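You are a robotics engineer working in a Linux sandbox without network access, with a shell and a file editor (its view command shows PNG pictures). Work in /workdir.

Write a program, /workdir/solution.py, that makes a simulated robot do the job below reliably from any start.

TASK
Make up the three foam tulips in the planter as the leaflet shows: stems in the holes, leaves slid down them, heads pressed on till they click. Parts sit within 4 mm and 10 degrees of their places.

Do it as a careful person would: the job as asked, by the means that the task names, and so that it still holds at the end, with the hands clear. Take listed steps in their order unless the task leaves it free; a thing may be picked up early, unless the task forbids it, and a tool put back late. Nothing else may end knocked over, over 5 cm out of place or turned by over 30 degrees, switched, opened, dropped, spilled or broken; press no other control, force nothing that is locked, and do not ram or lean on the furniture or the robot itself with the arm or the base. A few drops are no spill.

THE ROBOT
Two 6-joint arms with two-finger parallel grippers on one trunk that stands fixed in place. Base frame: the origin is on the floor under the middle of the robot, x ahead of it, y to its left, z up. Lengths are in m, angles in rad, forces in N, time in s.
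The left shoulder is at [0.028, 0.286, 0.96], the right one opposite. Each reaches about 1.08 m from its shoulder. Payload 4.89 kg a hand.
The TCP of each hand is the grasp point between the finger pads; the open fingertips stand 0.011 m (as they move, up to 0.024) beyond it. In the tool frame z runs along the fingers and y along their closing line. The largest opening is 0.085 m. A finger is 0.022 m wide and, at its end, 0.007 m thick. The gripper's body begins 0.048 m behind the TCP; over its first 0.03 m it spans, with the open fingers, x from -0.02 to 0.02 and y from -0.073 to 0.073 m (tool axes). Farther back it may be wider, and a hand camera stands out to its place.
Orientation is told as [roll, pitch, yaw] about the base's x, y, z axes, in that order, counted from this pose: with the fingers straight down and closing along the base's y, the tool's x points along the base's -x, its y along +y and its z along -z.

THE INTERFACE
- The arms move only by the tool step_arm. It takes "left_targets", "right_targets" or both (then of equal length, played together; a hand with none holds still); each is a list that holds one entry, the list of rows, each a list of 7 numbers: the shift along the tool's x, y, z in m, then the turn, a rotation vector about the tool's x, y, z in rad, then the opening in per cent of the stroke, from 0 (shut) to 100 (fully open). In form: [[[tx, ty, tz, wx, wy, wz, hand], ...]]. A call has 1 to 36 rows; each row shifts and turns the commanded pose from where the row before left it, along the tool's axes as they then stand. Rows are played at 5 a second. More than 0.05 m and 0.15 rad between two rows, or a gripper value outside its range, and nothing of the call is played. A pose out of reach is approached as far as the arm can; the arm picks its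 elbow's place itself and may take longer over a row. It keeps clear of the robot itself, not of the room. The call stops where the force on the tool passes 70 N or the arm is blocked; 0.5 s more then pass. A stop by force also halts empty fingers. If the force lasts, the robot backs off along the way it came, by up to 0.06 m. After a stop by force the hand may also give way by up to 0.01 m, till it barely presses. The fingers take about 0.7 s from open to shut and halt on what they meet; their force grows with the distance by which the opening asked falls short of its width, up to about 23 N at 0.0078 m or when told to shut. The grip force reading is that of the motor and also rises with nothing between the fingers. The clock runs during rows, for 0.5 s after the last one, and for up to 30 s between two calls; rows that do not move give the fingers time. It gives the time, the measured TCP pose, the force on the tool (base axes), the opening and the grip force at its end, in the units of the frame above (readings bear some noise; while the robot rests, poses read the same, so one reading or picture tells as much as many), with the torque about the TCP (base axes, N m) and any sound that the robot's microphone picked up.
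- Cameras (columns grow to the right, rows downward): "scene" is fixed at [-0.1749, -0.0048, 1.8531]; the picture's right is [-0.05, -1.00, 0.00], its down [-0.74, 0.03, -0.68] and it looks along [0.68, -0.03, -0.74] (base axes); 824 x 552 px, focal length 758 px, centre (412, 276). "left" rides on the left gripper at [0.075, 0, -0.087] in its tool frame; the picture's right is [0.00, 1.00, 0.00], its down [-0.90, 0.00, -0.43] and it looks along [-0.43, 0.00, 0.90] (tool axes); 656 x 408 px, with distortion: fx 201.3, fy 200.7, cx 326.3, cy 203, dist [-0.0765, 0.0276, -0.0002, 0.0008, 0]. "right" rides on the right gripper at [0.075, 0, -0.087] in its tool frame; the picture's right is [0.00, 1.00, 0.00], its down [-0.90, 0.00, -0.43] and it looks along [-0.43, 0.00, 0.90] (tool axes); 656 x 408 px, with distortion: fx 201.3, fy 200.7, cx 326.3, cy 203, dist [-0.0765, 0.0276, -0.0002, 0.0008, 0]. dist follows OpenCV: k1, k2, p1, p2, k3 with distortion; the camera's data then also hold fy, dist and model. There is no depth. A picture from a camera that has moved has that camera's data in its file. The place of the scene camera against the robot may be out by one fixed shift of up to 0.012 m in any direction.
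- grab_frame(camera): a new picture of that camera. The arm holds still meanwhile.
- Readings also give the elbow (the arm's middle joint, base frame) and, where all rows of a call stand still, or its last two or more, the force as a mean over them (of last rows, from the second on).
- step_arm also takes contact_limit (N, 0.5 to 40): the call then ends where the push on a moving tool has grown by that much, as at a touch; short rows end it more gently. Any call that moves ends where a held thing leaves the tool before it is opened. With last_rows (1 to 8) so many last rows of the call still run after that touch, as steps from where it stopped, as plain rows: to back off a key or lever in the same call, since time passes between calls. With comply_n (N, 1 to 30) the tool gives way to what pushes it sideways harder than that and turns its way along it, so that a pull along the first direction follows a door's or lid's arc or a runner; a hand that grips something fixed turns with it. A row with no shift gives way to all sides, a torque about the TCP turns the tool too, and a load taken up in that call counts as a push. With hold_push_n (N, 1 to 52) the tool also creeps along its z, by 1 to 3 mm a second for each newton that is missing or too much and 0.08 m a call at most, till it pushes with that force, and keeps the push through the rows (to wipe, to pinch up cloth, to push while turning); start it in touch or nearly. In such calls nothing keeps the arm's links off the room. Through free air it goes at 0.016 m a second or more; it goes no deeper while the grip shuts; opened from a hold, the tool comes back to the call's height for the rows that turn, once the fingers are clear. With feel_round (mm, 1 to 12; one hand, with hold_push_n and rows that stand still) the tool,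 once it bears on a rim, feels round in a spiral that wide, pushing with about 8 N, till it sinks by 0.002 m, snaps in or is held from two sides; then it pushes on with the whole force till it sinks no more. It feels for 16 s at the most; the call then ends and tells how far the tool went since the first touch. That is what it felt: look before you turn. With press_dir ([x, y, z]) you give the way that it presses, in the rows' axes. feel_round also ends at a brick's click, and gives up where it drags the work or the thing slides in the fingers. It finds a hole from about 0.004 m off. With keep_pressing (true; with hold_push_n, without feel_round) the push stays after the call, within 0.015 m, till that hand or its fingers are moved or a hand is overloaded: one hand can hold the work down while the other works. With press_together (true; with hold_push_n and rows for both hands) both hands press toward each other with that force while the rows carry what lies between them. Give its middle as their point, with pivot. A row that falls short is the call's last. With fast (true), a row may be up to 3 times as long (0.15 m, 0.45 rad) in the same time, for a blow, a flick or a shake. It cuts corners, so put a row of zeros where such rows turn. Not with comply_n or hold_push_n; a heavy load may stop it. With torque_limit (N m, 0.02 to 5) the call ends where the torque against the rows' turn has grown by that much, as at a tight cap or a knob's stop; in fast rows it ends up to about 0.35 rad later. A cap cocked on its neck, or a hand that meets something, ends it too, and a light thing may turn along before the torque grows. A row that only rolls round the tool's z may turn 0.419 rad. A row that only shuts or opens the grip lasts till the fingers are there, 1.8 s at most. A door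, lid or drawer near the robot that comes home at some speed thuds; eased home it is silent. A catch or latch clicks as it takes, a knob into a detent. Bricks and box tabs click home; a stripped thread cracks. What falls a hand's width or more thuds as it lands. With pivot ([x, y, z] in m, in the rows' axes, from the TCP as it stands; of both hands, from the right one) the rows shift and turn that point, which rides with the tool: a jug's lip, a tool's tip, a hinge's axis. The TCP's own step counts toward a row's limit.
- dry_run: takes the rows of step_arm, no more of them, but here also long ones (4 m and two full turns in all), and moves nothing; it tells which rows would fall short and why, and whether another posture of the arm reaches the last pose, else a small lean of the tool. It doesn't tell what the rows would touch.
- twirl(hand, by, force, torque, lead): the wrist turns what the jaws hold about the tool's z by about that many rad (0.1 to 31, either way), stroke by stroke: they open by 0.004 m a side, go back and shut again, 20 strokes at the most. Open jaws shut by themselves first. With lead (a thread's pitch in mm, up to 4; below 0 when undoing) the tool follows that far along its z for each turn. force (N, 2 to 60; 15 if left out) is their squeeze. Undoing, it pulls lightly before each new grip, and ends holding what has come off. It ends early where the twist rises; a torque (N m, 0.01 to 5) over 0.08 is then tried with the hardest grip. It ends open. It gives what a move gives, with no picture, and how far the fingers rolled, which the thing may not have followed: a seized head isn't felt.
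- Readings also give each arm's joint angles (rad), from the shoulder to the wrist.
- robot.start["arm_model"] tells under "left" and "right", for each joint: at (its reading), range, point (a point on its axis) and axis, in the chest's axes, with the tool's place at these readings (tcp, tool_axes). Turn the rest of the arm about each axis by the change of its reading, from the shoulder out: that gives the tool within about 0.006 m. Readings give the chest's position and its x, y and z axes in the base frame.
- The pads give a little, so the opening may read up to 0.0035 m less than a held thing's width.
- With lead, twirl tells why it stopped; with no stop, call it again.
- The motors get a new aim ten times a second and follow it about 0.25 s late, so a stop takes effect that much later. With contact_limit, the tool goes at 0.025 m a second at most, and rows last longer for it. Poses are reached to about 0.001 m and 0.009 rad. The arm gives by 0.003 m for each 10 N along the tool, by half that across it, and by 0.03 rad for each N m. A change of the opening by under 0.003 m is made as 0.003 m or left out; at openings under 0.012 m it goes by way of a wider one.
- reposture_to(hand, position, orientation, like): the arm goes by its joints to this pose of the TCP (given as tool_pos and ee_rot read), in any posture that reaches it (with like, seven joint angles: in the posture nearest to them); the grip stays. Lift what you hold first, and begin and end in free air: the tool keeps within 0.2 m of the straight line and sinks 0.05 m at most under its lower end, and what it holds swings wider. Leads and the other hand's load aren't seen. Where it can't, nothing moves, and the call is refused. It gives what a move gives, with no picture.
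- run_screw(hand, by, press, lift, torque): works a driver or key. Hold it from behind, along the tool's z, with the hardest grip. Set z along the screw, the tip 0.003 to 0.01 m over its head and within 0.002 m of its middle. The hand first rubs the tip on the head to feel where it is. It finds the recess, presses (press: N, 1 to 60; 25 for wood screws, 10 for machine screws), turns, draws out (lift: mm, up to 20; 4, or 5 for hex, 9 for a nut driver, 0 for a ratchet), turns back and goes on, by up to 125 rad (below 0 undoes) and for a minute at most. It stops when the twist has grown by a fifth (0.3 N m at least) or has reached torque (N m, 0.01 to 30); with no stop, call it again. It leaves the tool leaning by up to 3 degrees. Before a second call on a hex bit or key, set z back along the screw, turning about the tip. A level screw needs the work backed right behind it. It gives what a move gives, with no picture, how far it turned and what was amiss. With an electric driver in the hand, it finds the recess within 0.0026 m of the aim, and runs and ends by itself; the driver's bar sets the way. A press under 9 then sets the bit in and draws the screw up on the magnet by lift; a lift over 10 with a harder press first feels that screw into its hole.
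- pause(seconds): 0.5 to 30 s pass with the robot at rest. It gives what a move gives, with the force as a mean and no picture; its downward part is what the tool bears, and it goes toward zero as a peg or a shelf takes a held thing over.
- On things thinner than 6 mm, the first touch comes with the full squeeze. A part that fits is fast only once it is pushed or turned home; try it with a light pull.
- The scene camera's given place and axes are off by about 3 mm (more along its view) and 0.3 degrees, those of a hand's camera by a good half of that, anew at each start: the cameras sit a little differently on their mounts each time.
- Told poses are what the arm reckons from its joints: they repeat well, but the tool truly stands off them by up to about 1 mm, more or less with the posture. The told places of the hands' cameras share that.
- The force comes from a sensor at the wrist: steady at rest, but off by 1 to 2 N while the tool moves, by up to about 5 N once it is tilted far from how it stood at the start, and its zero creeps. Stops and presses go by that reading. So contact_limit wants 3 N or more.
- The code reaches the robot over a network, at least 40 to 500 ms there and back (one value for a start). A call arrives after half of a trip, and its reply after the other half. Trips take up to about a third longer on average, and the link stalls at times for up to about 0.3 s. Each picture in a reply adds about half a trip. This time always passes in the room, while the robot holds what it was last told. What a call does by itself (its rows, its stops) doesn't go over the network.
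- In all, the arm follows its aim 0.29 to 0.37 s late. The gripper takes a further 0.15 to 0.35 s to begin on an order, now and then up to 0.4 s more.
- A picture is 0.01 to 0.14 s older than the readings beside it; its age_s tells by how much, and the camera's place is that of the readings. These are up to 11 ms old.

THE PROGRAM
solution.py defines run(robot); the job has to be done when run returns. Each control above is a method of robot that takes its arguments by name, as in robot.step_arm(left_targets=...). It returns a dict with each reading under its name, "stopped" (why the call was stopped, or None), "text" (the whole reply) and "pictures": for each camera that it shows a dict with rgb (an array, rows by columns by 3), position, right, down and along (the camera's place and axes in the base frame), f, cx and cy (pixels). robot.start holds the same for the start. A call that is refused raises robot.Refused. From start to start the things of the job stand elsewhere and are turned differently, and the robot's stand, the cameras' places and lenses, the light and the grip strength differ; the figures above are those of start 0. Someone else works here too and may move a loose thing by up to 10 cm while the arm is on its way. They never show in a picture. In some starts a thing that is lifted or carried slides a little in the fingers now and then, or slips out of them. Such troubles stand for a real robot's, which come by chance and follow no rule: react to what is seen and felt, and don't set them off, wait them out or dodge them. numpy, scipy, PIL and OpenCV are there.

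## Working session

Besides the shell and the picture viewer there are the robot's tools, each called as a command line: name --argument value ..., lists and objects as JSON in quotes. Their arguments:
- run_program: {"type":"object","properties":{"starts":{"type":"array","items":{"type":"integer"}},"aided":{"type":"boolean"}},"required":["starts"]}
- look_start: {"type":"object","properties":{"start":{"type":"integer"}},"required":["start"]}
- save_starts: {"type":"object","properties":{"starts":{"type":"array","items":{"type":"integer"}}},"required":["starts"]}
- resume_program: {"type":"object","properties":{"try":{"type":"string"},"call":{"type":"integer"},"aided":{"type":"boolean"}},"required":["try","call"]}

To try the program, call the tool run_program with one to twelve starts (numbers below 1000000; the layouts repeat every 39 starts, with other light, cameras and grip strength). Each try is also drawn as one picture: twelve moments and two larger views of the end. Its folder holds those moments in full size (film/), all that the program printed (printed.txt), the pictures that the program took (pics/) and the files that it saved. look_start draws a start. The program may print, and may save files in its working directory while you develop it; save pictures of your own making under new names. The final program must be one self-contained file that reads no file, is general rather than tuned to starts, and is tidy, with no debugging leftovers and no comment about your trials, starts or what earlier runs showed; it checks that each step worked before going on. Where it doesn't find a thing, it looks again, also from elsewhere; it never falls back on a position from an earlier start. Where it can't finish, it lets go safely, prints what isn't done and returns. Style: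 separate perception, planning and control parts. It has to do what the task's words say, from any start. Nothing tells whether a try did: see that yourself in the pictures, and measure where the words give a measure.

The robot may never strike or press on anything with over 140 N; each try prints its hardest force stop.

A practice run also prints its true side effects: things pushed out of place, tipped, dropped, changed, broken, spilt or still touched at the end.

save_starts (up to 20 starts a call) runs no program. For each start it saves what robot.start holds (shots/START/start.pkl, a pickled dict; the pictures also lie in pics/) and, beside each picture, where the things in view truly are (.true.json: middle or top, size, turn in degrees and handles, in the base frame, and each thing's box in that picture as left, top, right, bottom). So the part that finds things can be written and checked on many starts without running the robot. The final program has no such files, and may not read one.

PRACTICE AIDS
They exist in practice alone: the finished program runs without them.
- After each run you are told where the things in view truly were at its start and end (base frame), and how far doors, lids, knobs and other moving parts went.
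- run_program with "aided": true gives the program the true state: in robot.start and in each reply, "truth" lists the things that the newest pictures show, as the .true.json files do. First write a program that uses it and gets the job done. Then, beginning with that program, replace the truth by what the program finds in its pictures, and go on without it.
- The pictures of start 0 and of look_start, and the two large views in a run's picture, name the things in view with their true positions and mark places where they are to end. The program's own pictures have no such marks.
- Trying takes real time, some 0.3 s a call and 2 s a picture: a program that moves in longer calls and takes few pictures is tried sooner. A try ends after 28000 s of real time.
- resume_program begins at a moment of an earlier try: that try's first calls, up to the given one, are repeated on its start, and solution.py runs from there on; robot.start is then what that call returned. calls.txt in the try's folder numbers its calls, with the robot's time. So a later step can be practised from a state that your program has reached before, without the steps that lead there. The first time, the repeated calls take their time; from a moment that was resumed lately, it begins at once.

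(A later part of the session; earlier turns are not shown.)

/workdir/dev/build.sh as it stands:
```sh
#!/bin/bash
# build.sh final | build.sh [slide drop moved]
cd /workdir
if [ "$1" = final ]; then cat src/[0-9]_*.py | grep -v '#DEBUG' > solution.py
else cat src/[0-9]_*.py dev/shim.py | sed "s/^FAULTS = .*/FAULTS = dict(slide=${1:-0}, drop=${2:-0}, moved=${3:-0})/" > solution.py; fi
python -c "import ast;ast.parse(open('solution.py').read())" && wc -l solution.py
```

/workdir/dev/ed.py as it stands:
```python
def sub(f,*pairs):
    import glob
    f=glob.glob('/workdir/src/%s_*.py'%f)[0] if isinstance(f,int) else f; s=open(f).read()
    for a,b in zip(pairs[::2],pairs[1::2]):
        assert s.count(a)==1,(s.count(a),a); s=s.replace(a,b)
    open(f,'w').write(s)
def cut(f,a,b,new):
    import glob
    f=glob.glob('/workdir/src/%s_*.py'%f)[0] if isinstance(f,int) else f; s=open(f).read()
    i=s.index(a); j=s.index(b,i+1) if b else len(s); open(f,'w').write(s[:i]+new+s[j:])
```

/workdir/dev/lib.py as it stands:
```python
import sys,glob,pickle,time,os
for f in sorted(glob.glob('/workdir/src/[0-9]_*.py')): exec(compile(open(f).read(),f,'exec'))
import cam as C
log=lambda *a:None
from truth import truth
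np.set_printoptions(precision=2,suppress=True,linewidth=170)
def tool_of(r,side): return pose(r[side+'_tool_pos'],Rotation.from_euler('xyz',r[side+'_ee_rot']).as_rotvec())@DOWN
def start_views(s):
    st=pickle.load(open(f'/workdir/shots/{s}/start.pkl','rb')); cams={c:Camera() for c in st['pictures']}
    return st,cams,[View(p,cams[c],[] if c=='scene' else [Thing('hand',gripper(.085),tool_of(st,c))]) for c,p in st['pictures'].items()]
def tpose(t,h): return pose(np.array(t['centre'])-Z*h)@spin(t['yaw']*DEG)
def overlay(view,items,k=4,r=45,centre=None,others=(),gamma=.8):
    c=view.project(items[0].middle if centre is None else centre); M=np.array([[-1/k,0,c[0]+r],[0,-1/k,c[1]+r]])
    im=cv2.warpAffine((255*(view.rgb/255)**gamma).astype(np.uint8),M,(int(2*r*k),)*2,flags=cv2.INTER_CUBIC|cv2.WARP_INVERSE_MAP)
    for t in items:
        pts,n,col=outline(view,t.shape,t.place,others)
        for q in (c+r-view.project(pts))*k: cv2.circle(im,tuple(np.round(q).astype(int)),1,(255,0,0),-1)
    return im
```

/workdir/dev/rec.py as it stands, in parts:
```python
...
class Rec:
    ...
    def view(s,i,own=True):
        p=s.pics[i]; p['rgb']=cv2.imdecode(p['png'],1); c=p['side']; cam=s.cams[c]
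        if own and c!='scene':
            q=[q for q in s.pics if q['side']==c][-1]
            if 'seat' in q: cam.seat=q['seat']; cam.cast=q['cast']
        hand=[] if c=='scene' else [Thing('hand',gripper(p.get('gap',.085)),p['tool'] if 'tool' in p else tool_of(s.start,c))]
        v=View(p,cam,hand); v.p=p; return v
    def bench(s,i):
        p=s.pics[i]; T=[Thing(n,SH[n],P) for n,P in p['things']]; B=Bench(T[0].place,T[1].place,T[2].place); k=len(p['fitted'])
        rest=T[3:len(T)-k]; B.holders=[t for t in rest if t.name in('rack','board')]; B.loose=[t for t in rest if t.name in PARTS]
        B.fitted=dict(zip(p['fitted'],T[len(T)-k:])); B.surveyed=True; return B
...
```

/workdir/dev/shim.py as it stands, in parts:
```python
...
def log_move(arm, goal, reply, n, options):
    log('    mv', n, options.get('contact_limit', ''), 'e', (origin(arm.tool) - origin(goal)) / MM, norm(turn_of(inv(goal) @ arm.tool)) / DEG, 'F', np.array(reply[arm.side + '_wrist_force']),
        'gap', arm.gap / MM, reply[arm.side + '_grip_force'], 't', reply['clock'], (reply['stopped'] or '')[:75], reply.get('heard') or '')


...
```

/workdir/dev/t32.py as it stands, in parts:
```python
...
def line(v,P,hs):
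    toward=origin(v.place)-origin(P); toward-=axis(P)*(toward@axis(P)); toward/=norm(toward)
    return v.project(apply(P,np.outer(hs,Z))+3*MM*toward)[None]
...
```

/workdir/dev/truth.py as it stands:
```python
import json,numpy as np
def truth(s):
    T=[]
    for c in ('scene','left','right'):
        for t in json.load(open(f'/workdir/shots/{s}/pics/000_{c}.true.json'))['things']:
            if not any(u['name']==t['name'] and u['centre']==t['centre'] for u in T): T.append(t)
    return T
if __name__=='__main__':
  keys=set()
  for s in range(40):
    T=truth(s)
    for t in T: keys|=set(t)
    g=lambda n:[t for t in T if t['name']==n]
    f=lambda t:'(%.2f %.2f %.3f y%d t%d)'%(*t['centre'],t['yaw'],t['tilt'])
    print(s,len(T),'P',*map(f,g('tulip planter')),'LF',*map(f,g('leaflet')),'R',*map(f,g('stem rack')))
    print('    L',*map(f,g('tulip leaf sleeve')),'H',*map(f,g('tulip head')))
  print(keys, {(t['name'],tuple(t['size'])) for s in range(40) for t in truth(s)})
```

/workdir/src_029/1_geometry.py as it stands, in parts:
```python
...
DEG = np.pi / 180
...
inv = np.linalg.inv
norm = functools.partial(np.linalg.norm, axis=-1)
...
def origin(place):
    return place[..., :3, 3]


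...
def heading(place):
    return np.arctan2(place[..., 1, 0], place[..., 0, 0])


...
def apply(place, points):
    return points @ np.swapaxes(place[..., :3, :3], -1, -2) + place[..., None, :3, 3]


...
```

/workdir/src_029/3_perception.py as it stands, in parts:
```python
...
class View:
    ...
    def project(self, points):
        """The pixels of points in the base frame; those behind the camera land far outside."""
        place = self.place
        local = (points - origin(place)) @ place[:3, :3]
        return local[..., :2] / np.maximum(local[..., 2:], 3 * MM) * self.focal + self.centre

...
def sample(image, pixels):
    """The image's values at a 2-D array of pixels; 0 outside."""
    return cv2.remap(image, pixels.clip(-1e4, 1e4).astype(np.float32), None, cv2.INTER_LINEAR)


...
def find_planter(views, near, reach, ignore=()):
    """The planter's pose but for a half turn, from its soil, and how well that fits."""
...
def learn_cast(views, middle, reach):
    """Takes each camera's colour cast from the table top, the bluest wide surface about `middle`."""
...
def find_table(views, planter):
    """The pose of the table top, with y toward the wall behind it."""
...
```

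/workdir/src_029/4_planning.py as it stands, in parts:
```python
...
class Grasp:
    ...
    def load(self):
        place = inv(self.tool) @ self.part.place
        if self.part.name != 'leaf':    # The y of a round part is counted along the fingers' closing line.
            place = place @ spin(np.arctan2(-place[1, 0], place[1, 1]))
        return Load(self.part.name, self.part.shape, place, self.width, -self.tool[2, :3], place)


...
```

```bash
cd /workdir; python - <<'E'
import cv2,numpy as np,json
d='runs/029_start175/pics/'
ns=['155_right','158_right','172_right','174_right','192_right','194_right']
ims=[cv2.imread(d+n+'.png') for n in ns]
for im,n in zip(ims,ns): cv2.putText(im,n,(5,20),0,.6,(0,0,255),2)
cv2.imwrite('view/a.png',np.vstack([np.hstack(ims[i:i+2]) for i in (0,2,4)]))
import glob
for f in sorted(glob.glob(d+'*.json'))[36:]:
    j=json.load(open(f)); print(f[-14:-5],j['position'],j['along'])
E
sed -n 100,128p runs/029_start175/calls.txt | awk '{printf "%s:%s:%s  ", $1,$2,substr($4,1,4)} END{print ""}'
```

```text
155_right [0.4512, -0.5363, 1.0465] [0.3444, -0.2457, -0.9061]
158_right [0.5488, -0.2639, 0.8592] [0.899, -0.1479, -0.4123]
172_right [0.3319, -0.7939, 1.0599] [0.5615, -0.3251, -0.7609]
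174_right [0.3319, -0.6205, 1.06] [0.5635, -0.3199, -0.7617]
176_right [0.3321, -0.4443, 1.0582] [0.564, -0.325, -0.7591]
178_right [0.3324, -0.2687, 1.0583] [0.5591, -0.3258, -0.7625]
180_right [0.3317, -0.0939, 1.0591] [0.5607, -0.3263, -0.761]
183_right [0.5181, -0.5608, 0.9745] [0.0019, -0.5081, -0.8612]
185_right [0.3496, -0.6303, 0.9781] [0.7748, 0.0013, -0.6323]
187_right [0.4831, -0.6309, 0.9827] [0.3481, -0.0007, -0.9375]
189_right [0.518, -0.7009, 0.9734] [-0.0033, 0.5096, -0.8604]
192_right [0.5762, -0.3189, 0.8918] [0.84, 0.2322, -0.4904]
194_right [0.5781, -0.2204, 0.8918] [0.8406, -0.2242, -0.4931]
/199_left [0.2585, -0.4064, 1.0207] [0.7435, -0.2009, -0.6379]
/201_left [0.3668, -0.2957, 1.0873] [0.5085, 0.0007, -0.8611]
/203_left [0.3314, -0.2165, 1.0601] [0.5608, 0.3271, -0.7606]
/205_left [0.4575, -0.4151, 0.9083] [0.2447, -0.9114, -0.3309]
/207_left [0.4028, -0.4374, 0.9089] [0.4725, -0.8153, -0.3349]
/209_left [0.4026, -0.4377, 0.9086] [0.47, -0.8172, -0.3337]
/212_left [0.4016, -0.438, 0.9088] [0.4767, -0.8133, -0.3336]
/214_left [0.5721, -0.2704, 0.8879] [0.8722, -0.0011, -0.4892]
/216_left [0.5719, -0.2703, 0.8883] [0.8687, 0.0037, -0.4952]
228_right [0.3678, -0.469, 1.087] [0.5048, 0.0005, -0.8633]
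230_right [0.3317, -0.3917, 1.0594] [0.5648, 0.3241, -0.7589]
232_right [0.3621, -0.2556, 1.0594] [0.4571, 0.4586, -0.7621]
234_right [0.5196, -0.5596, 0.9728] [0.0017, -0.5083, -0.8612]
236_right [0.3511, -0.6303, 0.9782] [0.7704, -0.0009, -0.6375]
238_right [0.4827, -0.6296, 0.983] [0.351, 0.0014, -0.9364]
241_right [0.5175, -0.7003, 0.9741] [-0.0004, 0.5081, -0.8613]
243_right [0.579, -0.3202, 0.8916] [0.8397, 0.2246, -0.4944]
245_right [0.5773, -0.2203, 0.8917] [0.8395, -0.2282, -0.4931]
/250_left [0.2828, -0.3811, 1.0214] [0.6659, -0.3869, -0.6379]
/252_left [0.3675, -0.33, 1.0871] [0.5054, 0.0012, -0.8628]
/254_left [0.3678, -0.1561, 1.0869] [0.5057, 0.0009, -0.8628]
/256_left [0.4561, -0.4127, 0.9088] [0.2436, -0.9101, -0.3352]
/259_left [0.4038, -0.4351, 0.908] [0.4691, -0.8199, -0.3282]
/261_left [0.4044, -0.4361, 0.9089] [0.4692, -0.816, -0.3376]
/263_left [0.4026, -0.4358, 0.9085] [0.4742, -0.8137, -0.3363]
/265_left [0.5683, -0.2702, 0.8917] [0.8694, -0.0009, -0.4941]
/267_left [0.5728, -0.2211, 0.8909] [0.8439, -0.2261, -0.4865]
275_right [0.3663, -0.4703, 1.086] [0.5059, 0.0013, -0.8626]
277_right [0.3317, -0.3905, 1.059] [0.5623, 0.3203, -0.7624]
279_right [0.3617, -0.2558, 1.06] [0.4557, 0.4629, -0.7603]
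282_right [0.5187, -0.5609, 0.9745] [0.0005, -0.5088, -0.8609]
284_right [0.3497, -0.6299, 0.9775] [0.7742, 0.0026, -0.633]
286_right [0.4838, -0.6301, 0.9825] [0.3481, -0.006, -0.9374]
288_right [0.5177, -0.7002, 0.9741] [-0.0, 0.5068, -0.8621]
290_right [0.5771, -0.3192, 0.8919] [0.8395, 0.2287, -0.4928]
292_right [0.5782, -0.2207, 0.8915] [0.841, -0.2235, -0.4927]
100:208.0:step  101:211.4:step  102:212.9:step  103:214.6:step  104:214.7:grab  105:219.9:step  106:220.0:grab  107:221.2:step  108:224.7:step  109:226.6:step  110:229.5:step  111:231.2:step  112:231.3:grab  113:239.1:step  114:239.2:grab  115:241.8:step  116:241.8:grab  117:244.1:step  118:245.2:step  119:246.3:step  120:247.4:step  121:249.9:step  122:253.0:step  123:254.9:step  124:256.6:step  125:256.7:grab  126:258.3:step  127:262.1:step  128:262.2:grab  
```

View /workdir/view/a.png

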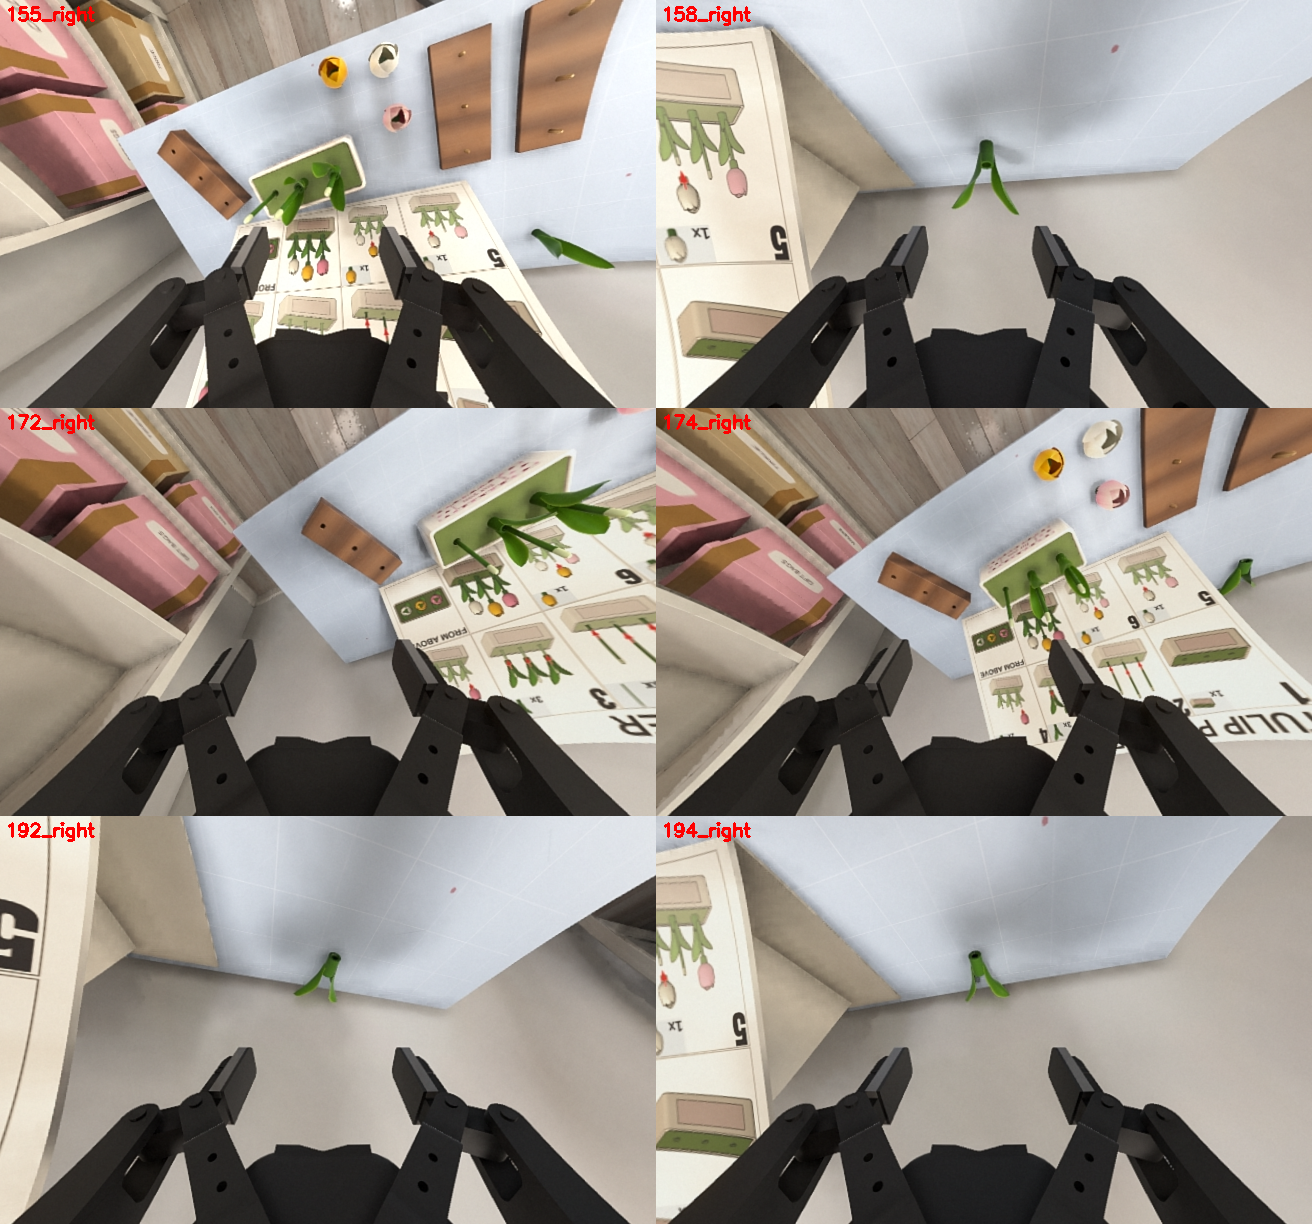

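```bash
cd /workdir; ls -d runs/*_start{19,58,97,136} 2>/dev/null; grep -E 'PICK|SETBACK|SET DOWN|DRAG' runs/023_start136/log.txt; for d in runs/02*_start*; do l=$(ls $d/pics | grep -c 'left.png'); r=$(ls $d/pics | grep -c 'right.png'); if [ $l -gt 2 -a $r -gt 2 ]; then echo $d $l $r; fi; done
python - <<'E'
import sys; sys.path.insert(0,'dev')
from ed import *
sub('dev/shim.py',"(reply['stopped'] or '')[:75], reply.get('heard') or '')","(reply['stopped'] or '')[:75], reply.get('heard') or '', *([arm.side, 'q', arm.joints, reply['text'][:500]] if norm(origin(arm.tool) - origin(goal)) > .02 and not reply['stopped'] else []))")
E
dev/build.sh
```

```text
runs/009_start58
runs/014_start97
runs/023_start136
 20 p11 PICK <stem e[1.3 0.7 -0.0] t1.1/1.0> 0.11 slant 0.00 w 6.00
 41 p16 PICK <stem e[1.0 -0.2 0.3] t1.2/2.0> 0.12 slant 0.00 w 6.00
 63 p21 PICK <stem e[0.3 -0.8 -0.1] t1.4/1.0> 0.14 slant 0.00 w 6.00
 82 p26 PICK <leaf e[1.0 0.4 -0.5] t0.5/0.0 y-0.1> 0.21 slant 0.00 w 19.00
102 p31 PICK <leaf e[1.1 0.7 -0.2] t0.3/0.0 y-0.2> 1.17 slant 15.00 w 19.00
120 p36 PICK <leaf e[0.8 0.3 -0.5] t0.5/0.0 y-1.0> 7.41 slant 39.54 w 62.20
132 p38 SET DOWN <leaf e[-58.1 45.9 -76.1] t0.2/1.0 y33.9> -0.00
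156 p47 PICK <leaf e[0.6 0.6 -0.2] t0.3/0.0 y-0.8> 0.43 slant 0.00 w 19.00
168 p50 SETBACK the leaf part is not in the hand
188 p59 PICK <leaf e[9.5 0.4 -10.7] t90.0/70.0> 13.54 slant 130.04 w 13.60
192 p60 SETBACK the leaf part is no longer where it was
212 p69 PICK <leaf e[4.8 -1.1 -6.3] t80.3/70.0> 14.08 slant 100.28 w 14.21
216 p70 SETBACK the leaf part is no longer where it was
236 p79 PICK <leaf e[-3.2 1.6 3.7] t61.9/70.0> 6.34 slant 70.00 w 19.00
240 p80 SETBACK the leaf part is no longer where it was
260 p89 PICK <leaf e[4.9 -0.2 -4.5] t77.1/70.0> 10.14 slant 97.10 w 21.09
264 p90 SETBACK the leaf part is no longer where it was
284 p99 PICK <leaf e[4.3 -0.9 -5.4] t78.5/70.0> 14.26 slant 98.49 w 14.30
288 p100 SETBACK the leaf part is no longer where it was
308 p109 PICK <leaf e[-3.0 0.9 3.6] t62.9/70.0> 8.30 slant 70.00 w 19.00
312 p110 SETBACK the leaf part is no longer where it was
332 p119 PICK <leaf e[0.4 0.8 0.6] t65.9/70.0> 5.67 slant 80.00 w 19.00
336 p120 SETBACK the leaf part is no longer where it was
356 p129 PICK <leaf e[4.5 -1.1 -5.8] t79.6/70.0> 14.04 slant 99.61 w 14.22
360 p130 SETBACK the leaf part is no longer where it was
380 p139 PICK <leaf e[-3.1 1.5 4.0] t61.4/70.0> 5.75 slant 70.00 w 19.00
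384 p140 SETBACK the leaf part is no longer where it was
404 p149 PICK <leaf e[1.9 0.5 -1.1] t69.8/70.0> 5.69 slant 80.00 w 19.00
408 p150 SETBACK the leaf part is no longer where it was
428 p159 PICK <leaf e[-1.5 1.8 2.0] t63.2/70.0> 8.02 slant 70.00 w 19.00
432 p160 SETBACK the leaf part is no longer where it was
runs/020_start60 121 51
runs/022_start120 55 190
runs/022_start128 64 117
runs/023_start128 82 50
runs/023_start144 64 112
runs/029_start175 19 65
2305 solution.py
```

run_program --starts '[175]' --aided true

```text
start 175: the program ran to its end; ended at 1123 s after 409 calls; force stops 0; side effects: none; picture: runs/030_start175/film.png
truly, at the start (base frame, m): tulip planter middle [0.516, -0.63, 0.749], turned -84.0 degrees; tulip stem middle [0.413, -0.847, 0.796], turned -64.0 degrees; tulip stem middle [0.469, -0.82, 0.796], turned -64.0 degrees; tulip stem middle [0.524, -0.793, 0.796], turned -64.0 degrees; tulip leaf sleeve middle [0.709, -0.285, 0.757], turned 67.0 degrees; tulip leaf sleeve middle [0.609, -0.178, 0.757], turned 69.0 degrees; tulip leaf sleeve middle [0.501, -0.209, 0.757], turned -118.0 degrees; tulip head middle [0.465, -0.487, 0.75], turned -45.0 degrees; tulip head middle [0.39, -0.553, 0.75], turned -5.0 degrees; tulip head middle [0.396, -0.49, 0.75], turned 59.0 degrees; leaf board middle [0.476, -0.29, 0.733], turned -90.0 degrees; stem rack middle [0.467, -0.819, 0.736], turned -64.0 degrees
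truly, at the end (base frame, m): tulip planter middle [0.516, -0.63, 0.749], turned -84.0 degrees; tulip stem middle [0.516, -0.63, 0.818], turned -45.0 degrees; tulip stem middle [0.521, -0.679, 0.798], turned -45.0 degrees; tulip stem middle [0.51, -0.58, 0.798], turned -48.0 degrees; tulip leaf sleeve middle [0.756, -0.307, 0.734], turned -125.0 degrees; tulip leaf sleeve middle [0.516, -0.63, 0.813], turned -21.0 degrees; tulip leaf sleeve middle [0.509, -0.58, 0.813], turned 162.0 degrees; tulip head middle [0.465, -0.487, 0.75], turned -45.0 degrees; tulip head middle [0.39, -0.553, 0.75], turned -5.0 degrees; tulip head middle [0.396, -0.49, 0.75], turned 59.0 degrees
Setback: a move was stopped in row 3 (right hand): the held thing left the tool
Setback: the leaf part is not in the hand
Setback: a move was refused: row 1 steps farther than a row can; nothing moved
Setback: a move was refused: row 1 steps farther than a row can; nothing moved
Setback: a move was refused: row 1 steps farther than a row can; nothing moved
Setback: a move was refused: row 1 steps farther than a row can; nothing moved
Setback: a move was refused: row 1 steps farther than a row can; nothing moved
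Setback: a move was refused: row 1 steps farther than a row can; nothing moved
Stopping: no more progress is being made
Not done: the leaf of tulip 3 is not fitted; the pink head of tulip 1 is not fitted; the white head of tulip 3 is not fitted; the yellow head of tulip 2 is not fitted.
```

```bash
cd /workdir; awk '$1>=118 && $1<=135' runs/030_start175/log.txt | cut -c1-200; echo ...; awk '$1>135' runs/030_start175/log.txt | grep -E "SETBACK|PICK|stock| q \[|STOP" | cut -c1-620 | head -24
```

```text
118 p34   held 0.84 None 18.40 <leaf e[1.5 -0.4 -0.5] t0.3/0.0 y-0.1> d [0.9 0.6 0.6]
118 p34   planter 0.88 [0.1 0.1 -0.0] -0.16
118 p34   stem 0.69 <stem e[1.2 -0.4 0.0] t1.3/1.0>
119 p34     mv 8 6 e [0.7 0.4 0.3] 0.26 F [-0.6 -0.4 -0.6] gap 18.40 13.90 t 246.90  
120 p35   held 0.85 None 18.40 <leaf e[1.4 0.2 -0.1] t0.5/0.0 y-0.3> d [0.2 0.2 0.1]
120 p35   planter 0.82 [-0.1 0.1 -0.0] -0.15
120 p35   stem 0.76 <stem e[1.2 -0.4 0.0] t1.4/1.0>
121 p35     mv 5 3.50 e [-0.7 -0.8 -0.1] 0.14 F [-0.7 -0.5 0.0] gap 18.40 14.20 t 249.20  
122 p35     mv 2  e [0.3 -0.2 0.0] 0.14 F [-0.7 -0.1 0.0] gap 18.40 15.10 t 250.30  
123 p35     mv 9 3.50 e [0.7 0.2 -0.3] 0.14 F [-1.0 -0.2 0.3] gap 18.40 15.00 t 252.80  
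123 p35   ENTER 0.00 11.27
124 p35     mv 12 4 e [0.4 -0.4 0.4] 0.56 F [-0.3 -0.5 0.3] gap 18.40 14.60 t 255.90  
124 p35   HOME 27.59 False
125 p35     mv 2  e [-0.1 -0.1 0.0] 0.00 F [-0.3 -0.5 -0.2] gap 31.60 0.00 t 257.40  
126 p35     mv 5  e [-0.6 0.0 -0.5] 0.00 F [-0.2 0.2 -0.5] gap 31.60 0.00 t 259.10  
127 p36   measure ('leaf', 0) 0.81 [1.0] <leaf e[1.4 0.4 -0.3] t0.7/0.0 y0.6> off 1.10 2.29
127 p36 PICK <leaf e[0.9 -0.6 0.3] t0.4/0.0 y-0.9> 19.39 slant 39.64 w 55.48
128 p36     mv 2  e [0.1 0.0 0.8] 0.00 F [-0.6 -0.1 -0.7] gap 67.70 0.00 t 261.40  
129 p36     mv 15  e [1.4 -0.6 -0.8] 0.70 F [-1.0 -0.7 -1.6] gap 67.70 0.10 t 265.10  
130 p37   refit 0.92 1.00 <leaf e[1.4 0.6 0.3] t0.4/0.0 y-1.8>
131 p37     mv 2  e [0.2 -0.2 0.2] 0.51 F [-1.2 -1.1 -0.8] gap 67.70 0.10 t 266.50  
132 p37     mv 14 5 e [-0.2 0.2 0.3] 0.19 F [-1.8 0.1 -0.7] gap 67.70 0.10 t 270.00  
133 p37     mv 5  e [0.0 0.0 0.5] 0.46 F [-1.7 0.2 0.0] gap 51.70 7.00 t 271.90  
134 p37     mv 10 8 e [0.5 -0.1 -0.8] 0.23 F [-1.4 0.1 -2.0] gap 51.70 6.70 t 274.60  
135 p37     mv 5  e [-0.3 -0.7 0.3] 0.23 F [-0.7 -0.3 -1.3] gap 51.70 7.00 t 276.30  
...
137 p38 SETBACK a move was stopped in row 3 (right hand): the held thing left the tool
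141 p39 SETBACK the leaf part is not in the hand
165 p50 stock <rack [469.0 -816.4 736.0] t0 y25> <board e[-1.0 -3.7 3.0] t0.0/0.0> <board e[-1.0 -3.7 0.0] t0.0/0.0> <yellow e[1.5 0.1 -0.9] t0.9/0.0> <pink e[1.7 -0.7 -0.9] t0.3/0.0> <white e[1.6 -0.5 -1.1] t0.5/0.0> <leaf e[2.2 -0.0 -1.5] t79.9/79.0>
186 p59 stock <rack [463.7 -812.3 736.0] t0 y25> <board e[-4.0 -0.7 3.0] t0.0/0.0> <board e[-4.0 -3.7 0.0] t0.0/0.0> <yellow e[1.1 -0.9 -2.1] t0.8/0.0> <pink e[1.9 -2.8 -2.6] t1.2/0.0> <leaf e[2.7 -1.4 -3.9] t79.4/79.0>
189 p59     mv 36  e [-485.6 496.3 230.0] 94.39 F [-0.5 -0.5 -0.4] gap 84.80 0.10 t 440.90   right q [1.6 -0.3 0.9 0.7 1.6 -0.1] clock: 440.9
190 p59 SETBACK a move was refused: row 1 steps farther than a row can; nothing moved
192 p59     mv 36  e [-488.9 493.2 269.1] 123.48 F [-0.9 -0.4 -1.2] gap 84.80 0.10 t 448.10   right q [1.6 -0.1 0.7 0.6 1.6 -0.1] clock: 448.1
193 p59 SETBACK a move was refused: row 1 steps farther than a row can; nothing moved
212 p68 stock <rack [469.0 -816.4 736.0] t0 y25> <board e[-1.0 -3.7 3.0] t0.0/0.0> <board e[-1.0 -6.7 0.0] t0.0/0.0> <yellow e[1.6 0.1 -0.7] t1.1/0.0> <pink e[1.6 -0.2 -1.8] t0.8/0.0> <white e[1.5 -0.2 -1.5] t0.5/0.0> <leaf e[4.0 -0.4 -3.5] t79.2/79.0>
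232 p77 stock <rack [466.4 -811.0 736.0] t0 y25> <board e[-4.0 -0.7 3.0] t0.0/0.0> <board e[-4.0 -3.7 0.0] t0.0/0.0> <yellow e[1.2 -0.4 -1.2] t0.8/0.0> <pink e[1.8 -2.9 -1.9] t1.4/0.0> <white e[1.5 -1.7 -2.1] t1.4/0.0> <leaf e[1.5 -1.2 -3.0] t79.6/79.0>
235 p77     mv 36  e [-492.4 315.1 429.3] 121.57 F [-0.2 -0.5 0.1] gap 84.80 0.20 t 587.20   right q [1.6 -0.3 1.0 0.7 1.6 0.0] clock: 587.2
236 p77 SETBACK a move was refused: row 1 steps farther than a row can; nothing moved
255 p86 stock <rack [469.0 -816.4 736.0] t0 y25> <board e[-1.0 -3.7 3.0] t0.0/0.0> <board e[-1.0 -6.7 0.0] t0.0/0.0> <yellow e[1.1 0.1 -0.3] t1.3/0.0> <pink e[1.4 -0.6 -0.9] t0.5/0.0> <white e[1.1 -0.2 -1.5] t0.5/0.0> <leaf e[4.3 -0.5 -3.9] t79.2/79.0>
276 p95 stock <rack [463.7 -812.3 736.0] t0 y25> <board e[-4.0 -0.7 3.0] t0.0/0.0> <board e[-4.0 -3.7 0.0] t0.0/0.0> <yellow e[0.9 -0.6 -1.2] t0.7/0.0> <pink e[2.2 -4.5 -3.7] t1.2/0.0> <white e[1.4 -2.0 -2.2] t1.3/0.0> <leaf e[1.7 -1.3 -3.0] t79.7/79.0>
279 p95     mv 36  e [-492.1 314.7 432.0] 121.87 F [-0.6 -0.6 -0.6] gap 84.80 0.00 t 722.00   right q [1.6 -0.3 1.0 0.7 1.6 -0.0] clock: 722.0
280 p95 SETBACK a move was refused: row 1 steps farther than a row can; nothing moved
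299 p104 stock <rack [469.0 -816.4 736.0] t0 y25> <board e[-1.0 -3.7 3.0] t0.0/0.0> <board e[-1.0 -6.7 0.0] t0.0/0.0> <yellow e[1.4 0.2 -0.5] t1.1/0.0> <pink e[1.5 -0.7 -1.2] t0.6/0.0> <white e[1.4 -0.9 -0.9] t0.5/0.0> <leaf e[4.3 -0.4 -3.8] t79.3/79.0>
320 p113 stock <rack [466.4 -811.0 736.0] t0 y25> <board e[-4.0 -0.7 3.0] t0.0/0.0> <board e[-4.0 -3.7 0.0] t0.0/0.0> <yellow e[1.4 -0.7 -1.4] t1.1/0.0> <pink e[2.1 -4.0 -3.4] t0.8/0.0> <white e[1.1 -1.9 -1.9] t1.0/0.0> <leaf e[2.0 -1.3 -3.3] t79.4/79.0>
323 p113     mv 36  e [-492.2 314.8 432.2] 121.74 F [-0.7 -0.6 0.1] gap 84.80 0.10 t 855.50   right q [1.6 -0.3 1.0 0.7 1.6 -0.0] clock: 855.5
324 p113 SETBACK a move was refused: row 1 steps farther than a row can; nothing moved
343 p122 stock <rack [469.0 -816.4 736.0] t0 y25> <board e[-1.0 -3.7 3.0] t0.0/0.0> <board e[-1.0 -6.7 0.0] t0.0/0.0> <yellow e[1.4 0.0 -0.5] t0.5/0.0> <pink e[1.4 -0.8 -0.8] t0.3/0.0> <white e[1.1 -0.1 -1.4] t0.2/0.0> <leaf e[2.8 -0.1 -2.5] t80.0/79.0>
363 p131 stock <rack [463.7 -812.3 736.0] t0 y25> <board e[-4.0 -0.7 3.0] t0.0/0.0> <board e[-4.0 -3.7 0.0] t0.0/0.0> <yellow e[0.9 -0.5 -1.1] t0.9/0.0> <pink e[1.8 -3.6 -3.2] t0.8/0.0> <white e[1.4 -2.0 -2.5] t1.4/0.0> <leaf e[2.3 -1.3 -3.7] t79.2/79.0>
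366 p131     mv 36  e [-497.2 481.7 230.3] 122.50 F [-0.8 -1.4 -0.2] gap 84.80 0.10 t 992.20   right q [1.6 -0.3 0.9 0.7 1.6 -0.0] clock: 992.2
367 p131 SETBACK a move was refused: row 1 steps farther than a row can; nothing moved
```

```bash
cd /workdir; ls shots | tr '\n' ' '; cat > dev/t72.py <<'E'
from lib import *
out=[]
for s in map(int,sys.argv[1:]):
    st,cams,views=start_views(s)
    planter,score=find_planter(views,(0.6,0),1.0); learn_cast(views,origin(planter),.2); table=find_table(views,planter)
    v=views[0]
    xs=np.arange(-.7,.7,.003); zs=np.arange(1.0,-.1,-.003); X,Zz=np.meshgrid(xs,zs)
    P=apply(table,np.stack([X,np.full_like(X,.22),Zz],-1))
    im=sample(v.rgb,v.project(P)).astype(np.uint8).copy()
    for z in np.arange(0,1.0,.1): cv2.line(im,(0,int((1-z)/.003)),(im.shape[1],int((1-z)/.003)),(255,0,0) if z<.01 or abs(z-.4)<.01 else (120,120,255),1)
    for x in(-.47,0,.47): cv2.line(im,(int((x+.7)/.003),0),(int((x+.7)/.003),999),(255,0,0),1)
    cv2.putText(im,'%d %s'%(s,np.round(apply(inv(table),origin(v.place)[None])[0],2)),(5,15),0,.5,(255,255,0),1); out.append(im)
cv2.imwrite('/workdir/view/a.png',np.vstack([np.hstack(out[i:i+3]) for i in range(0,len(out),3)])[...,::-1])
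E
cd dev; python t72.py 0 1 3 5 14 19 21 25 30
```

```text
0 1 10 11 12 13 14 15 16 17 18 19 2 20 21 22 23 24 25 26 27 28 29 3 30 31 32 33 34 35 36 37 38 39 4 5 6 7 8 9 
```

View /workdir/view/a.png

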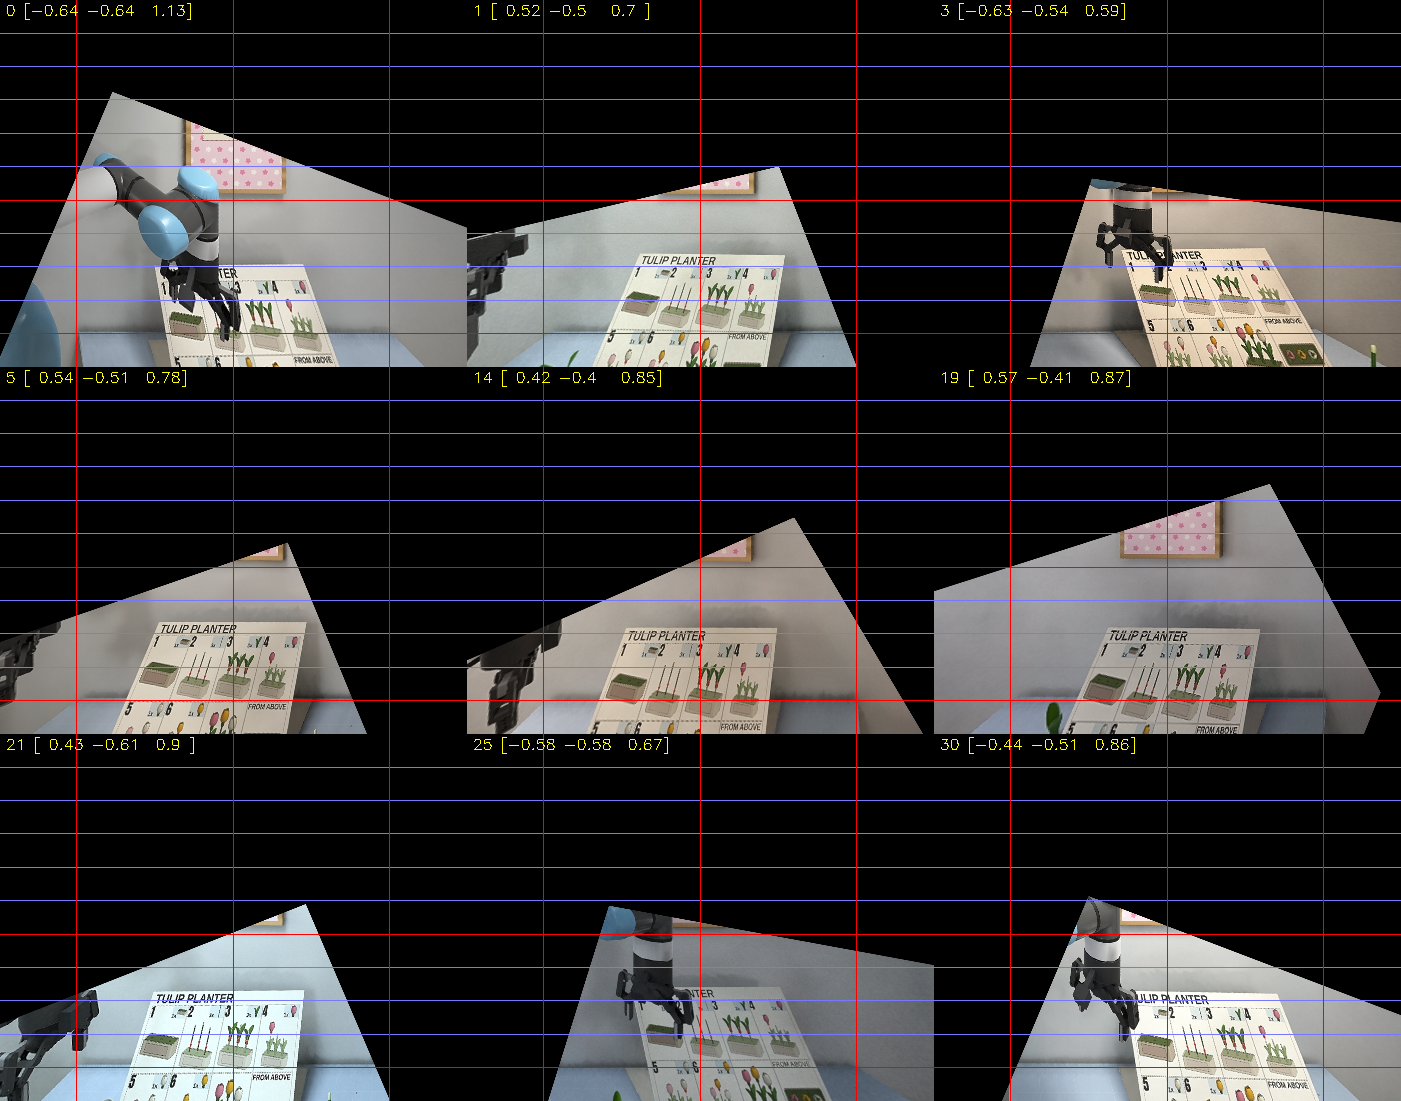

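```bash
cd /workdir; grep -A22 -m1 ' right q ' runs/030_start175/log.txt | cut -c1-400; grep -E '^18[6-9] |^19[0-6] ' runs/030_start175/log.txt | grep mv | cut -c1-150
echo; for f in runs/0{1,2,3}*/log.txt; do grep -v '    mv' $f | grep -E 'PICK|SETBACK|SET DOWN|HOME' | awk -v f=$f '{ if (p) {print f, p, "=>", $3,$4,$5,$6,$7,$8,$9; p=""} if ($3=="PICK" && $4=="<leaf" && $NF>26) p=$(NF-4)" "$(NF-2)" "$NF" "$8}'; done | cut -c6-140
```

```text
189 p59     mv 36  e [-485.6 496.3 230.0] 94.39 F [-0.5 -0.5 -0.4] gap 84.80 0.10 t 440.90   right q [1.6 -0.3 0.9 0.7 1.6 -0.1] clock: 440.9
left_tool_pos: [0.1519, 0.6717, 1.4413]
left_ee_rot: [0.002, 0.005, 1.749]
left_wrist_force: [0.4, 0.5, -1.0]
left_torque: [-0.08, 0.05, 0.0]
left_finger_gap: 0.0852
left_grip_force: 0.0
left_joint angles: [-1.742, -0.248, 0.0, 0.899, 0.646, 1.573, 0.007]
left_elbow: [0.085, 0.3193, 1.372]
right_tool_pos: [-0.0807, -0.1758, 1.4321]
right_ee_rot: [0.011, -0.007, 1.644]
right_wrist_force: [-0.5, -0.5, -0.4]
right_torque: [0.07, -0.08, -0.01]
right_finger_gap: 0.0848
right_grip_force: 
190 p59 SETBACK a move was refused: row 1 steps farther than a row can; nothing moved
191 p59     mv 9 15 e [0.7 -0.4 -1.1] 0.11 F [-0.3 0.2 -0.7] gap 84.80 0.00 t 443.50  
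192 p59     mv 36  e [-488.9 493.2 269.1] 123.48 F [-0.9 -0.4 -1.2] gap 84.80 0.10 t 448.10   right q [1.6 -0.1 0.7 0.6 1.6 -0.1] clock: 448.1
left_tool_pos: [0.1519, 0.6717, 1.4413]
left_ee_rot: [0.002, 0.005, 1.749]
left_wrist_force: [0.0, 0.7, -1.0]
left_torque: [-0.11, -0.01, 0.0]
left_finger_gap: 0.0852
187 p59     mv 36  e [-4.1 1.3 -4.8] 0.37 F [-0.1 0.4 -0.4] gap 85.20 0.00 t 432.40  
188 p59     mv 9  e [0.3 0.0 -0.6] 0.37 F [0.0 0.6 -1.0] gap 85.20 0.10 t 434.90  
189 p59     mv 36  e [-485.6 496.3 230.0] 94.39 F [-0.5 -0.5 -0.4] gap 84.80 0.10 t 440.90   right q [1.6 -0.3 0.9 0.7 1.6 -0.1] clock: 440.9
191 p59     mv 9 15 e [0.7 -0.4 -1.1] 0.11 F [-0.3 0.2 -0.7] gap 84.80 0.00 t 443.50  
192 p59     mv 36  e [-488.9 493.2 269.1] 123.48 F [-0.9 -0.4 -1.2] gap 84.80 0.10 t 448.10   right q [1.6 -0.1 0.7 0.6 1.6 -0.1] clock: 448.1
194 p59     mv 9 15 e [0.5 -0.6 -0.8] 0.11 F [-0.4 -1.0 -1.0] gap 84.80 0.00 t 450.70  
195 p59     mv 30  e [-1.7 1.6 -1.7] 0.27 F [-0.6 0.0 -0.5] gap 84.80 0.00 t 462.30  

010_start0/log.txt t0.1/0.0 0 45.00 t0.1/0.0 => HOME [0.4 -0.2 27.5] [-0.9 -0.3 0.9]
011_start7/log.txt t108.3/0.0 2 70.00 t108.3/0.0 => SETBACK the leaf is no longer where
011_start7/log.txt -0.6] 2 70.00 t86.6/87.0> => HOME [-0.3 -0.2 13.8] [0.8 1.8 0.2]
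012_start0/log.txt 3.10 0.06 62.20 t0.1/0.0 => SET DOWN <leaf e[149.8 -258.6 -55.6] t0.3/0.0
012_start0/log.txt 3.09 0.11 62.20 t0.1/0.0 => SET DOWN <leaf e[149.9 -259.6 -55.9] t0.0/0.0
012_start6/log.txt 3.10 0.32 62.20 t0.3/0.0 => SET DOWN <leaf e[192.2 -202.0 -56.4] t0.4/0.0
013_start20/log.txt 3.13 0.17 62.20 t0.2/0.0 => SET DOWN <leaf e[-116.8 86.1 -84.2] t0.1/0.0
013_start20/log.txt 5.76 20.18 57.57 t0.7/0.0 => SETBACK the leaf part is not in
013_start20/log.txt 6.24 20.00 52.92 t0.5/0.0 => SETBACK the leaf part is not in
013_start21/log.txt 4.51 0.37 62.20 t0.4/0.0 => SETBACK the leaf part is not in
013_start21/log.txt 6.24 39.16 57.63 t0.9/0.0 => SETBACK the leaf part is not in
013_start21/log.txt 5.92 39.84 57.63 t0.4/0.0 => SETBACK a move was stopped in row
013_start21/log.txt 16.89 70.48 54.70 t87.7/87.0> => SET DOWN <leaf e[181.5 -143.7 -74.8] t87.0/87.0>
013_start39/log.txt 3.10 0.06 62.20 t0.1/0.0 => SET DOWN <leaf e[127.9 -266.0 -55.9] t0.1/0.0
013_start9/log.txt 3.31 0.24 62.20 t0.2/0.0 => SETBACK the leaf part is not in
013_start9/log.txt 3.57 0.30 62.20 t0.3/0.0 => SETBACK the leaf part is not in
013_start9/log.txt 3.61 0.48 62.20 t0.5/0.0 => SET DOWN <leaf e[123.7 -232.9 -54.3] t0.1/0.0
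014_start100/log.txt 3.06 0.10 62.20 t0.1/0.0 => SET DOWN <leaf e[-99.4 306.8 -56.3] t0.3/0.0
014_start78/log.txt 3.08 0.07 62.20 t0.1/0.0 => SET DOWN <leaf e[168.7 -239.9 -56.7] t0.1/0.0
014_start93/log.txt 3.14 0.51 62.20 t0.5/0.0 => SET DOWN <leaf e[124.4 259.4 -77.7] t0.1/0.0
014_start96/log.txt 3.18 0.29 62.20 t0.3/0.0 => SET DOWN <leaf e[70.0 191.4 -85.5] t0.3/1.0
014_start97/log.txt 5.20 39.41 62.20 t0.6/0.0 => SET DOWN <leaf e[-55.7 81.1 -74.9] t0.2/1.0
015_start26/log.txt 17.75 121.47 54.73 t87.5/87.0> => SET DOWN <leaf e[-90.0 40.3 -75.7] t86.5/87.0>
015_start26/log.txt 9.56 40.26 62.20 t0.3/0.0 => SET DOWN <leaf e[-190.2 363.9 -55.9] t0.4/0.0
020_start37/log.txt 4.31 19.72 62.20 t0.3/0.0 => SET DOWN <leaf e[-109.9 -5.9 -74.5] t0.2/1.0
020_start38/log.txt 3.22 0.40 62.20 t0.4/0.0 => SET DOWN <leaf e[-139.5 20.0 -85.2] t0.1/0.0
020_start60/log.txt 4.52 0.17 62.20 t0.2/0.0 => SET DOWN <leaf e[179.4 44.6 -56.2] t0.3/0.0
020_start60/log.txt 7.07 39.23 58.94 t0.8/0.0 => SETBACK the fingers missed the leaf part
020_start60/log.txt 6.85 39.70 58.94 t0.3/0.0 => SETBACK the fingers missed the leaf part
020_start60/log.txt 6.86 39.57 50.96 t0.4/0.0 => SETBACK the fingers missed the leaf part
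021_start60/log.txt 4.56 0.26 62.20 t0.3/0.0 => SET DOWN <leaf e[178.5 44.1 -56.0] t0.2/0.0
021_start60/log.txt 7.31 39.39 62.20 t0.8/0.0 => SET DOWN <leaf e[349.9 -58.4 -56.5] t0.3/0.0
021_start84/log.txt 3.19 0.55 62.20 t0.5/0.0 => SET DOWN <leaf e[191.7 -232.1 -55.9] t0.2/0.0
021_start87/log.txt 3.31 0.30 62.20 t0.3/0.0 => SET DOWN <leaf e[-69.9 53.7 -75.8] t0.2/1.0
021_start98/log.txt 3.12 0.17 62.20 t0.2/0.0 => SET DOWN <leaf e[-119.3 42.0 -0.4] t0.4/0.0
021_start99/log.txt 4.51 0.23 62.20 t0.2/0.0 => SET DOWN <leaf e[168.6 26.0 -55.3] t0.2/0.0
021_start99/log.txt 6.65 39.62 62.20 t0.7/0.0 => SET DOWN <leaf e[349.1 -73.8 -55.4] t0.1/0.0
022_start117/log.txt 3.09 0.16 62.20 t0.2/0.0 => SET DOWN <leaf e[189.0 -227.0 -55.3] t0.2/0.0
022_start117/log.txt 3.11 0.12 62.20 t0.1/0.0 => SET DOWN <leaf e[161.8 -283.8 -56.1] t0.3/0.0
022_start118/log.txt 21.25 116.71 49.40 t80.8/80.0> => SETBACK the fingers missed the leaf part
022_start132/log.txt 3.11 0.31 62.20 t0.3/0.0 => SETBACK a move was stopped in row
022_start132/log.txt 14.20 87.89 56.15 t87.9/88.0> => SET DOWN <leaf e[-14.6 249.8 -91.1] t86.2/89.0>
023_start133/log.txt 3.30 0.75 62.20 t0.8/0.0 => SET DOWN <leaf e[-36.0 88.8 -73.1] t0.4/1.0
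023_start135/log.txt 3.16 0.09 62.20 t0.1/0.0 => SET DOWN <leaf e[81.6 176.1 -84.4] t0.3/1.0
023_start136/log.txt 7.41 39.54 62.20 t0.5/0.0 => SET DOWN <leaf e[-58.1 45.9 -76.1] t0.2/1.0
023_start139/log.txt 3.07 0.09 62.20 t0.1/0.0 => SET DOWN <leaf e[-134.6 295.4 -55.1] t0.2/0.0
024_start154/log.txt 4.30 19.87 62.20 t0.2/0.0 => SET DOWN <leaf e[-63.6 33.1 -74.5] t0.2/2.0
024_start155/log.txt 3.25 0.34 62.20 t0.3/0.0 => SET DOWN <leaf e[-142.6 13.4 -85.2] t0.3/1.0
030_start175/log.txt 19.39 39.64 55.48 t0.4/0.0 => SETBACK a move was stopped in row
```

```bash
cd /workdir/dev; cat > t73.py <<'E'
from rec import *
for d in sorted(glob.glob('/workdir/runs/02[34]_*/rec.pkl'))+glob.glob('/workdir/runs/030*/rec.pkl'):
    n=d.split('/')[-2]; R=Rec(n)
    i=[k for k,p in enumerate(R.pics) if 'things' in p and len(p['things'])>8][0]
    views=[R.view(k) for k in range(3,i)]; B=R.bench(i); T0=B.table.place
    T1=find_table(views,B.planter.place); d=inv(T0)@T1
    L=inv(T1)@B.leaflet.place
    print(n,int(n[9:])%39,'new',origin(T1)[:2]*1e3,round(heading(T1)/DEG),'d',origin(d)[:2]*1e3,round(heading(d)/DEG,1),'leaflet back',round(origin(L)[1]*1e3+193))
E
python t73.py
```

```text
023_start128 11 new [ 696.76 -103.92] -45 d [0.38 5.7 ] 1.0 leaflet back 207
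023_start129 12 new [737.59 -69.35] -45 d [-0.75  7.37] 0.0 leaflet back 211
023_start132 15 new [732.2  -0.2] -46 d [1.2  9.23] -0.0 leaflet back 214
023_start133 16 new [ 772.95 -105.65] -45 d [2.45 2.61] 0.0 leaflet back 210
023_start134 17 new [732.47 -70.48] -45 d [-0.59  6.09] 0.0 leaflet back 217
023_start135 18 new [731.61 -67.86] -45 d [-1.16 14.75] 1.0 leaflet back 217
023_start136 19 new [ 576.34 -520.36] -90 d [ 1.31 15.66] 0.0 leaflet back 197
023_start139 22 new [732.4  -70.74] -45 d [-4.93  0.07] 0.0 leaflet back 208
023_start140 23 new [ 625.57 -520.52] -90 d [ 5.34 16.62] 0.0 leaflet back 201
023_start144 27 new [732.05 -74.9 ] -45 d [3.98 4.28] 0.0 leaflet back 214
024_start150 33 new [733.5  -72.76] -45 d [1.85 6.95] 0.0 leaflet back 217
024_start151 34 new [ 700.99 -107.73] -45 d [3.58 1.23] 0.0 leaflet back 216
024_start152 35 new [772.07 -33.28] -45 d [4.52 4.73] 0.0 leaflet back 219
024_start153 36 new [735.38 -74.54] -45 d [ 3.22 15.45] 1.0 leaflet back 219
024_start154 37 new [805.53 -68.8 ] -45 d [0.48 9.57] 0.0 leaflet back 214
024_start155 38 new [734.69 -73.34] -45 d [2.81 5.93] 0.0 leaflet back 212
024_start157 1 new [ 771.92 -106.71] -45 d [2.44 2.42] 1.0 leaflet back 213
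024_start158 2 new [733.96 -72.93] -45 d [2.66 3.12] 0.0 leaflet back 215
024_start159 3 new [733.58  -1.03] -45 d [-3.81  6.72] 0.0 leaflet back 224
024_start160 4 new [803.75 -68.01] -45 d [12.52 10.09] 0.0 leaflet back 223
030_start175 19 new [ 576.63 -521.58] -90 d [-3.11 29.61] 0.0 leaflet back 201
```

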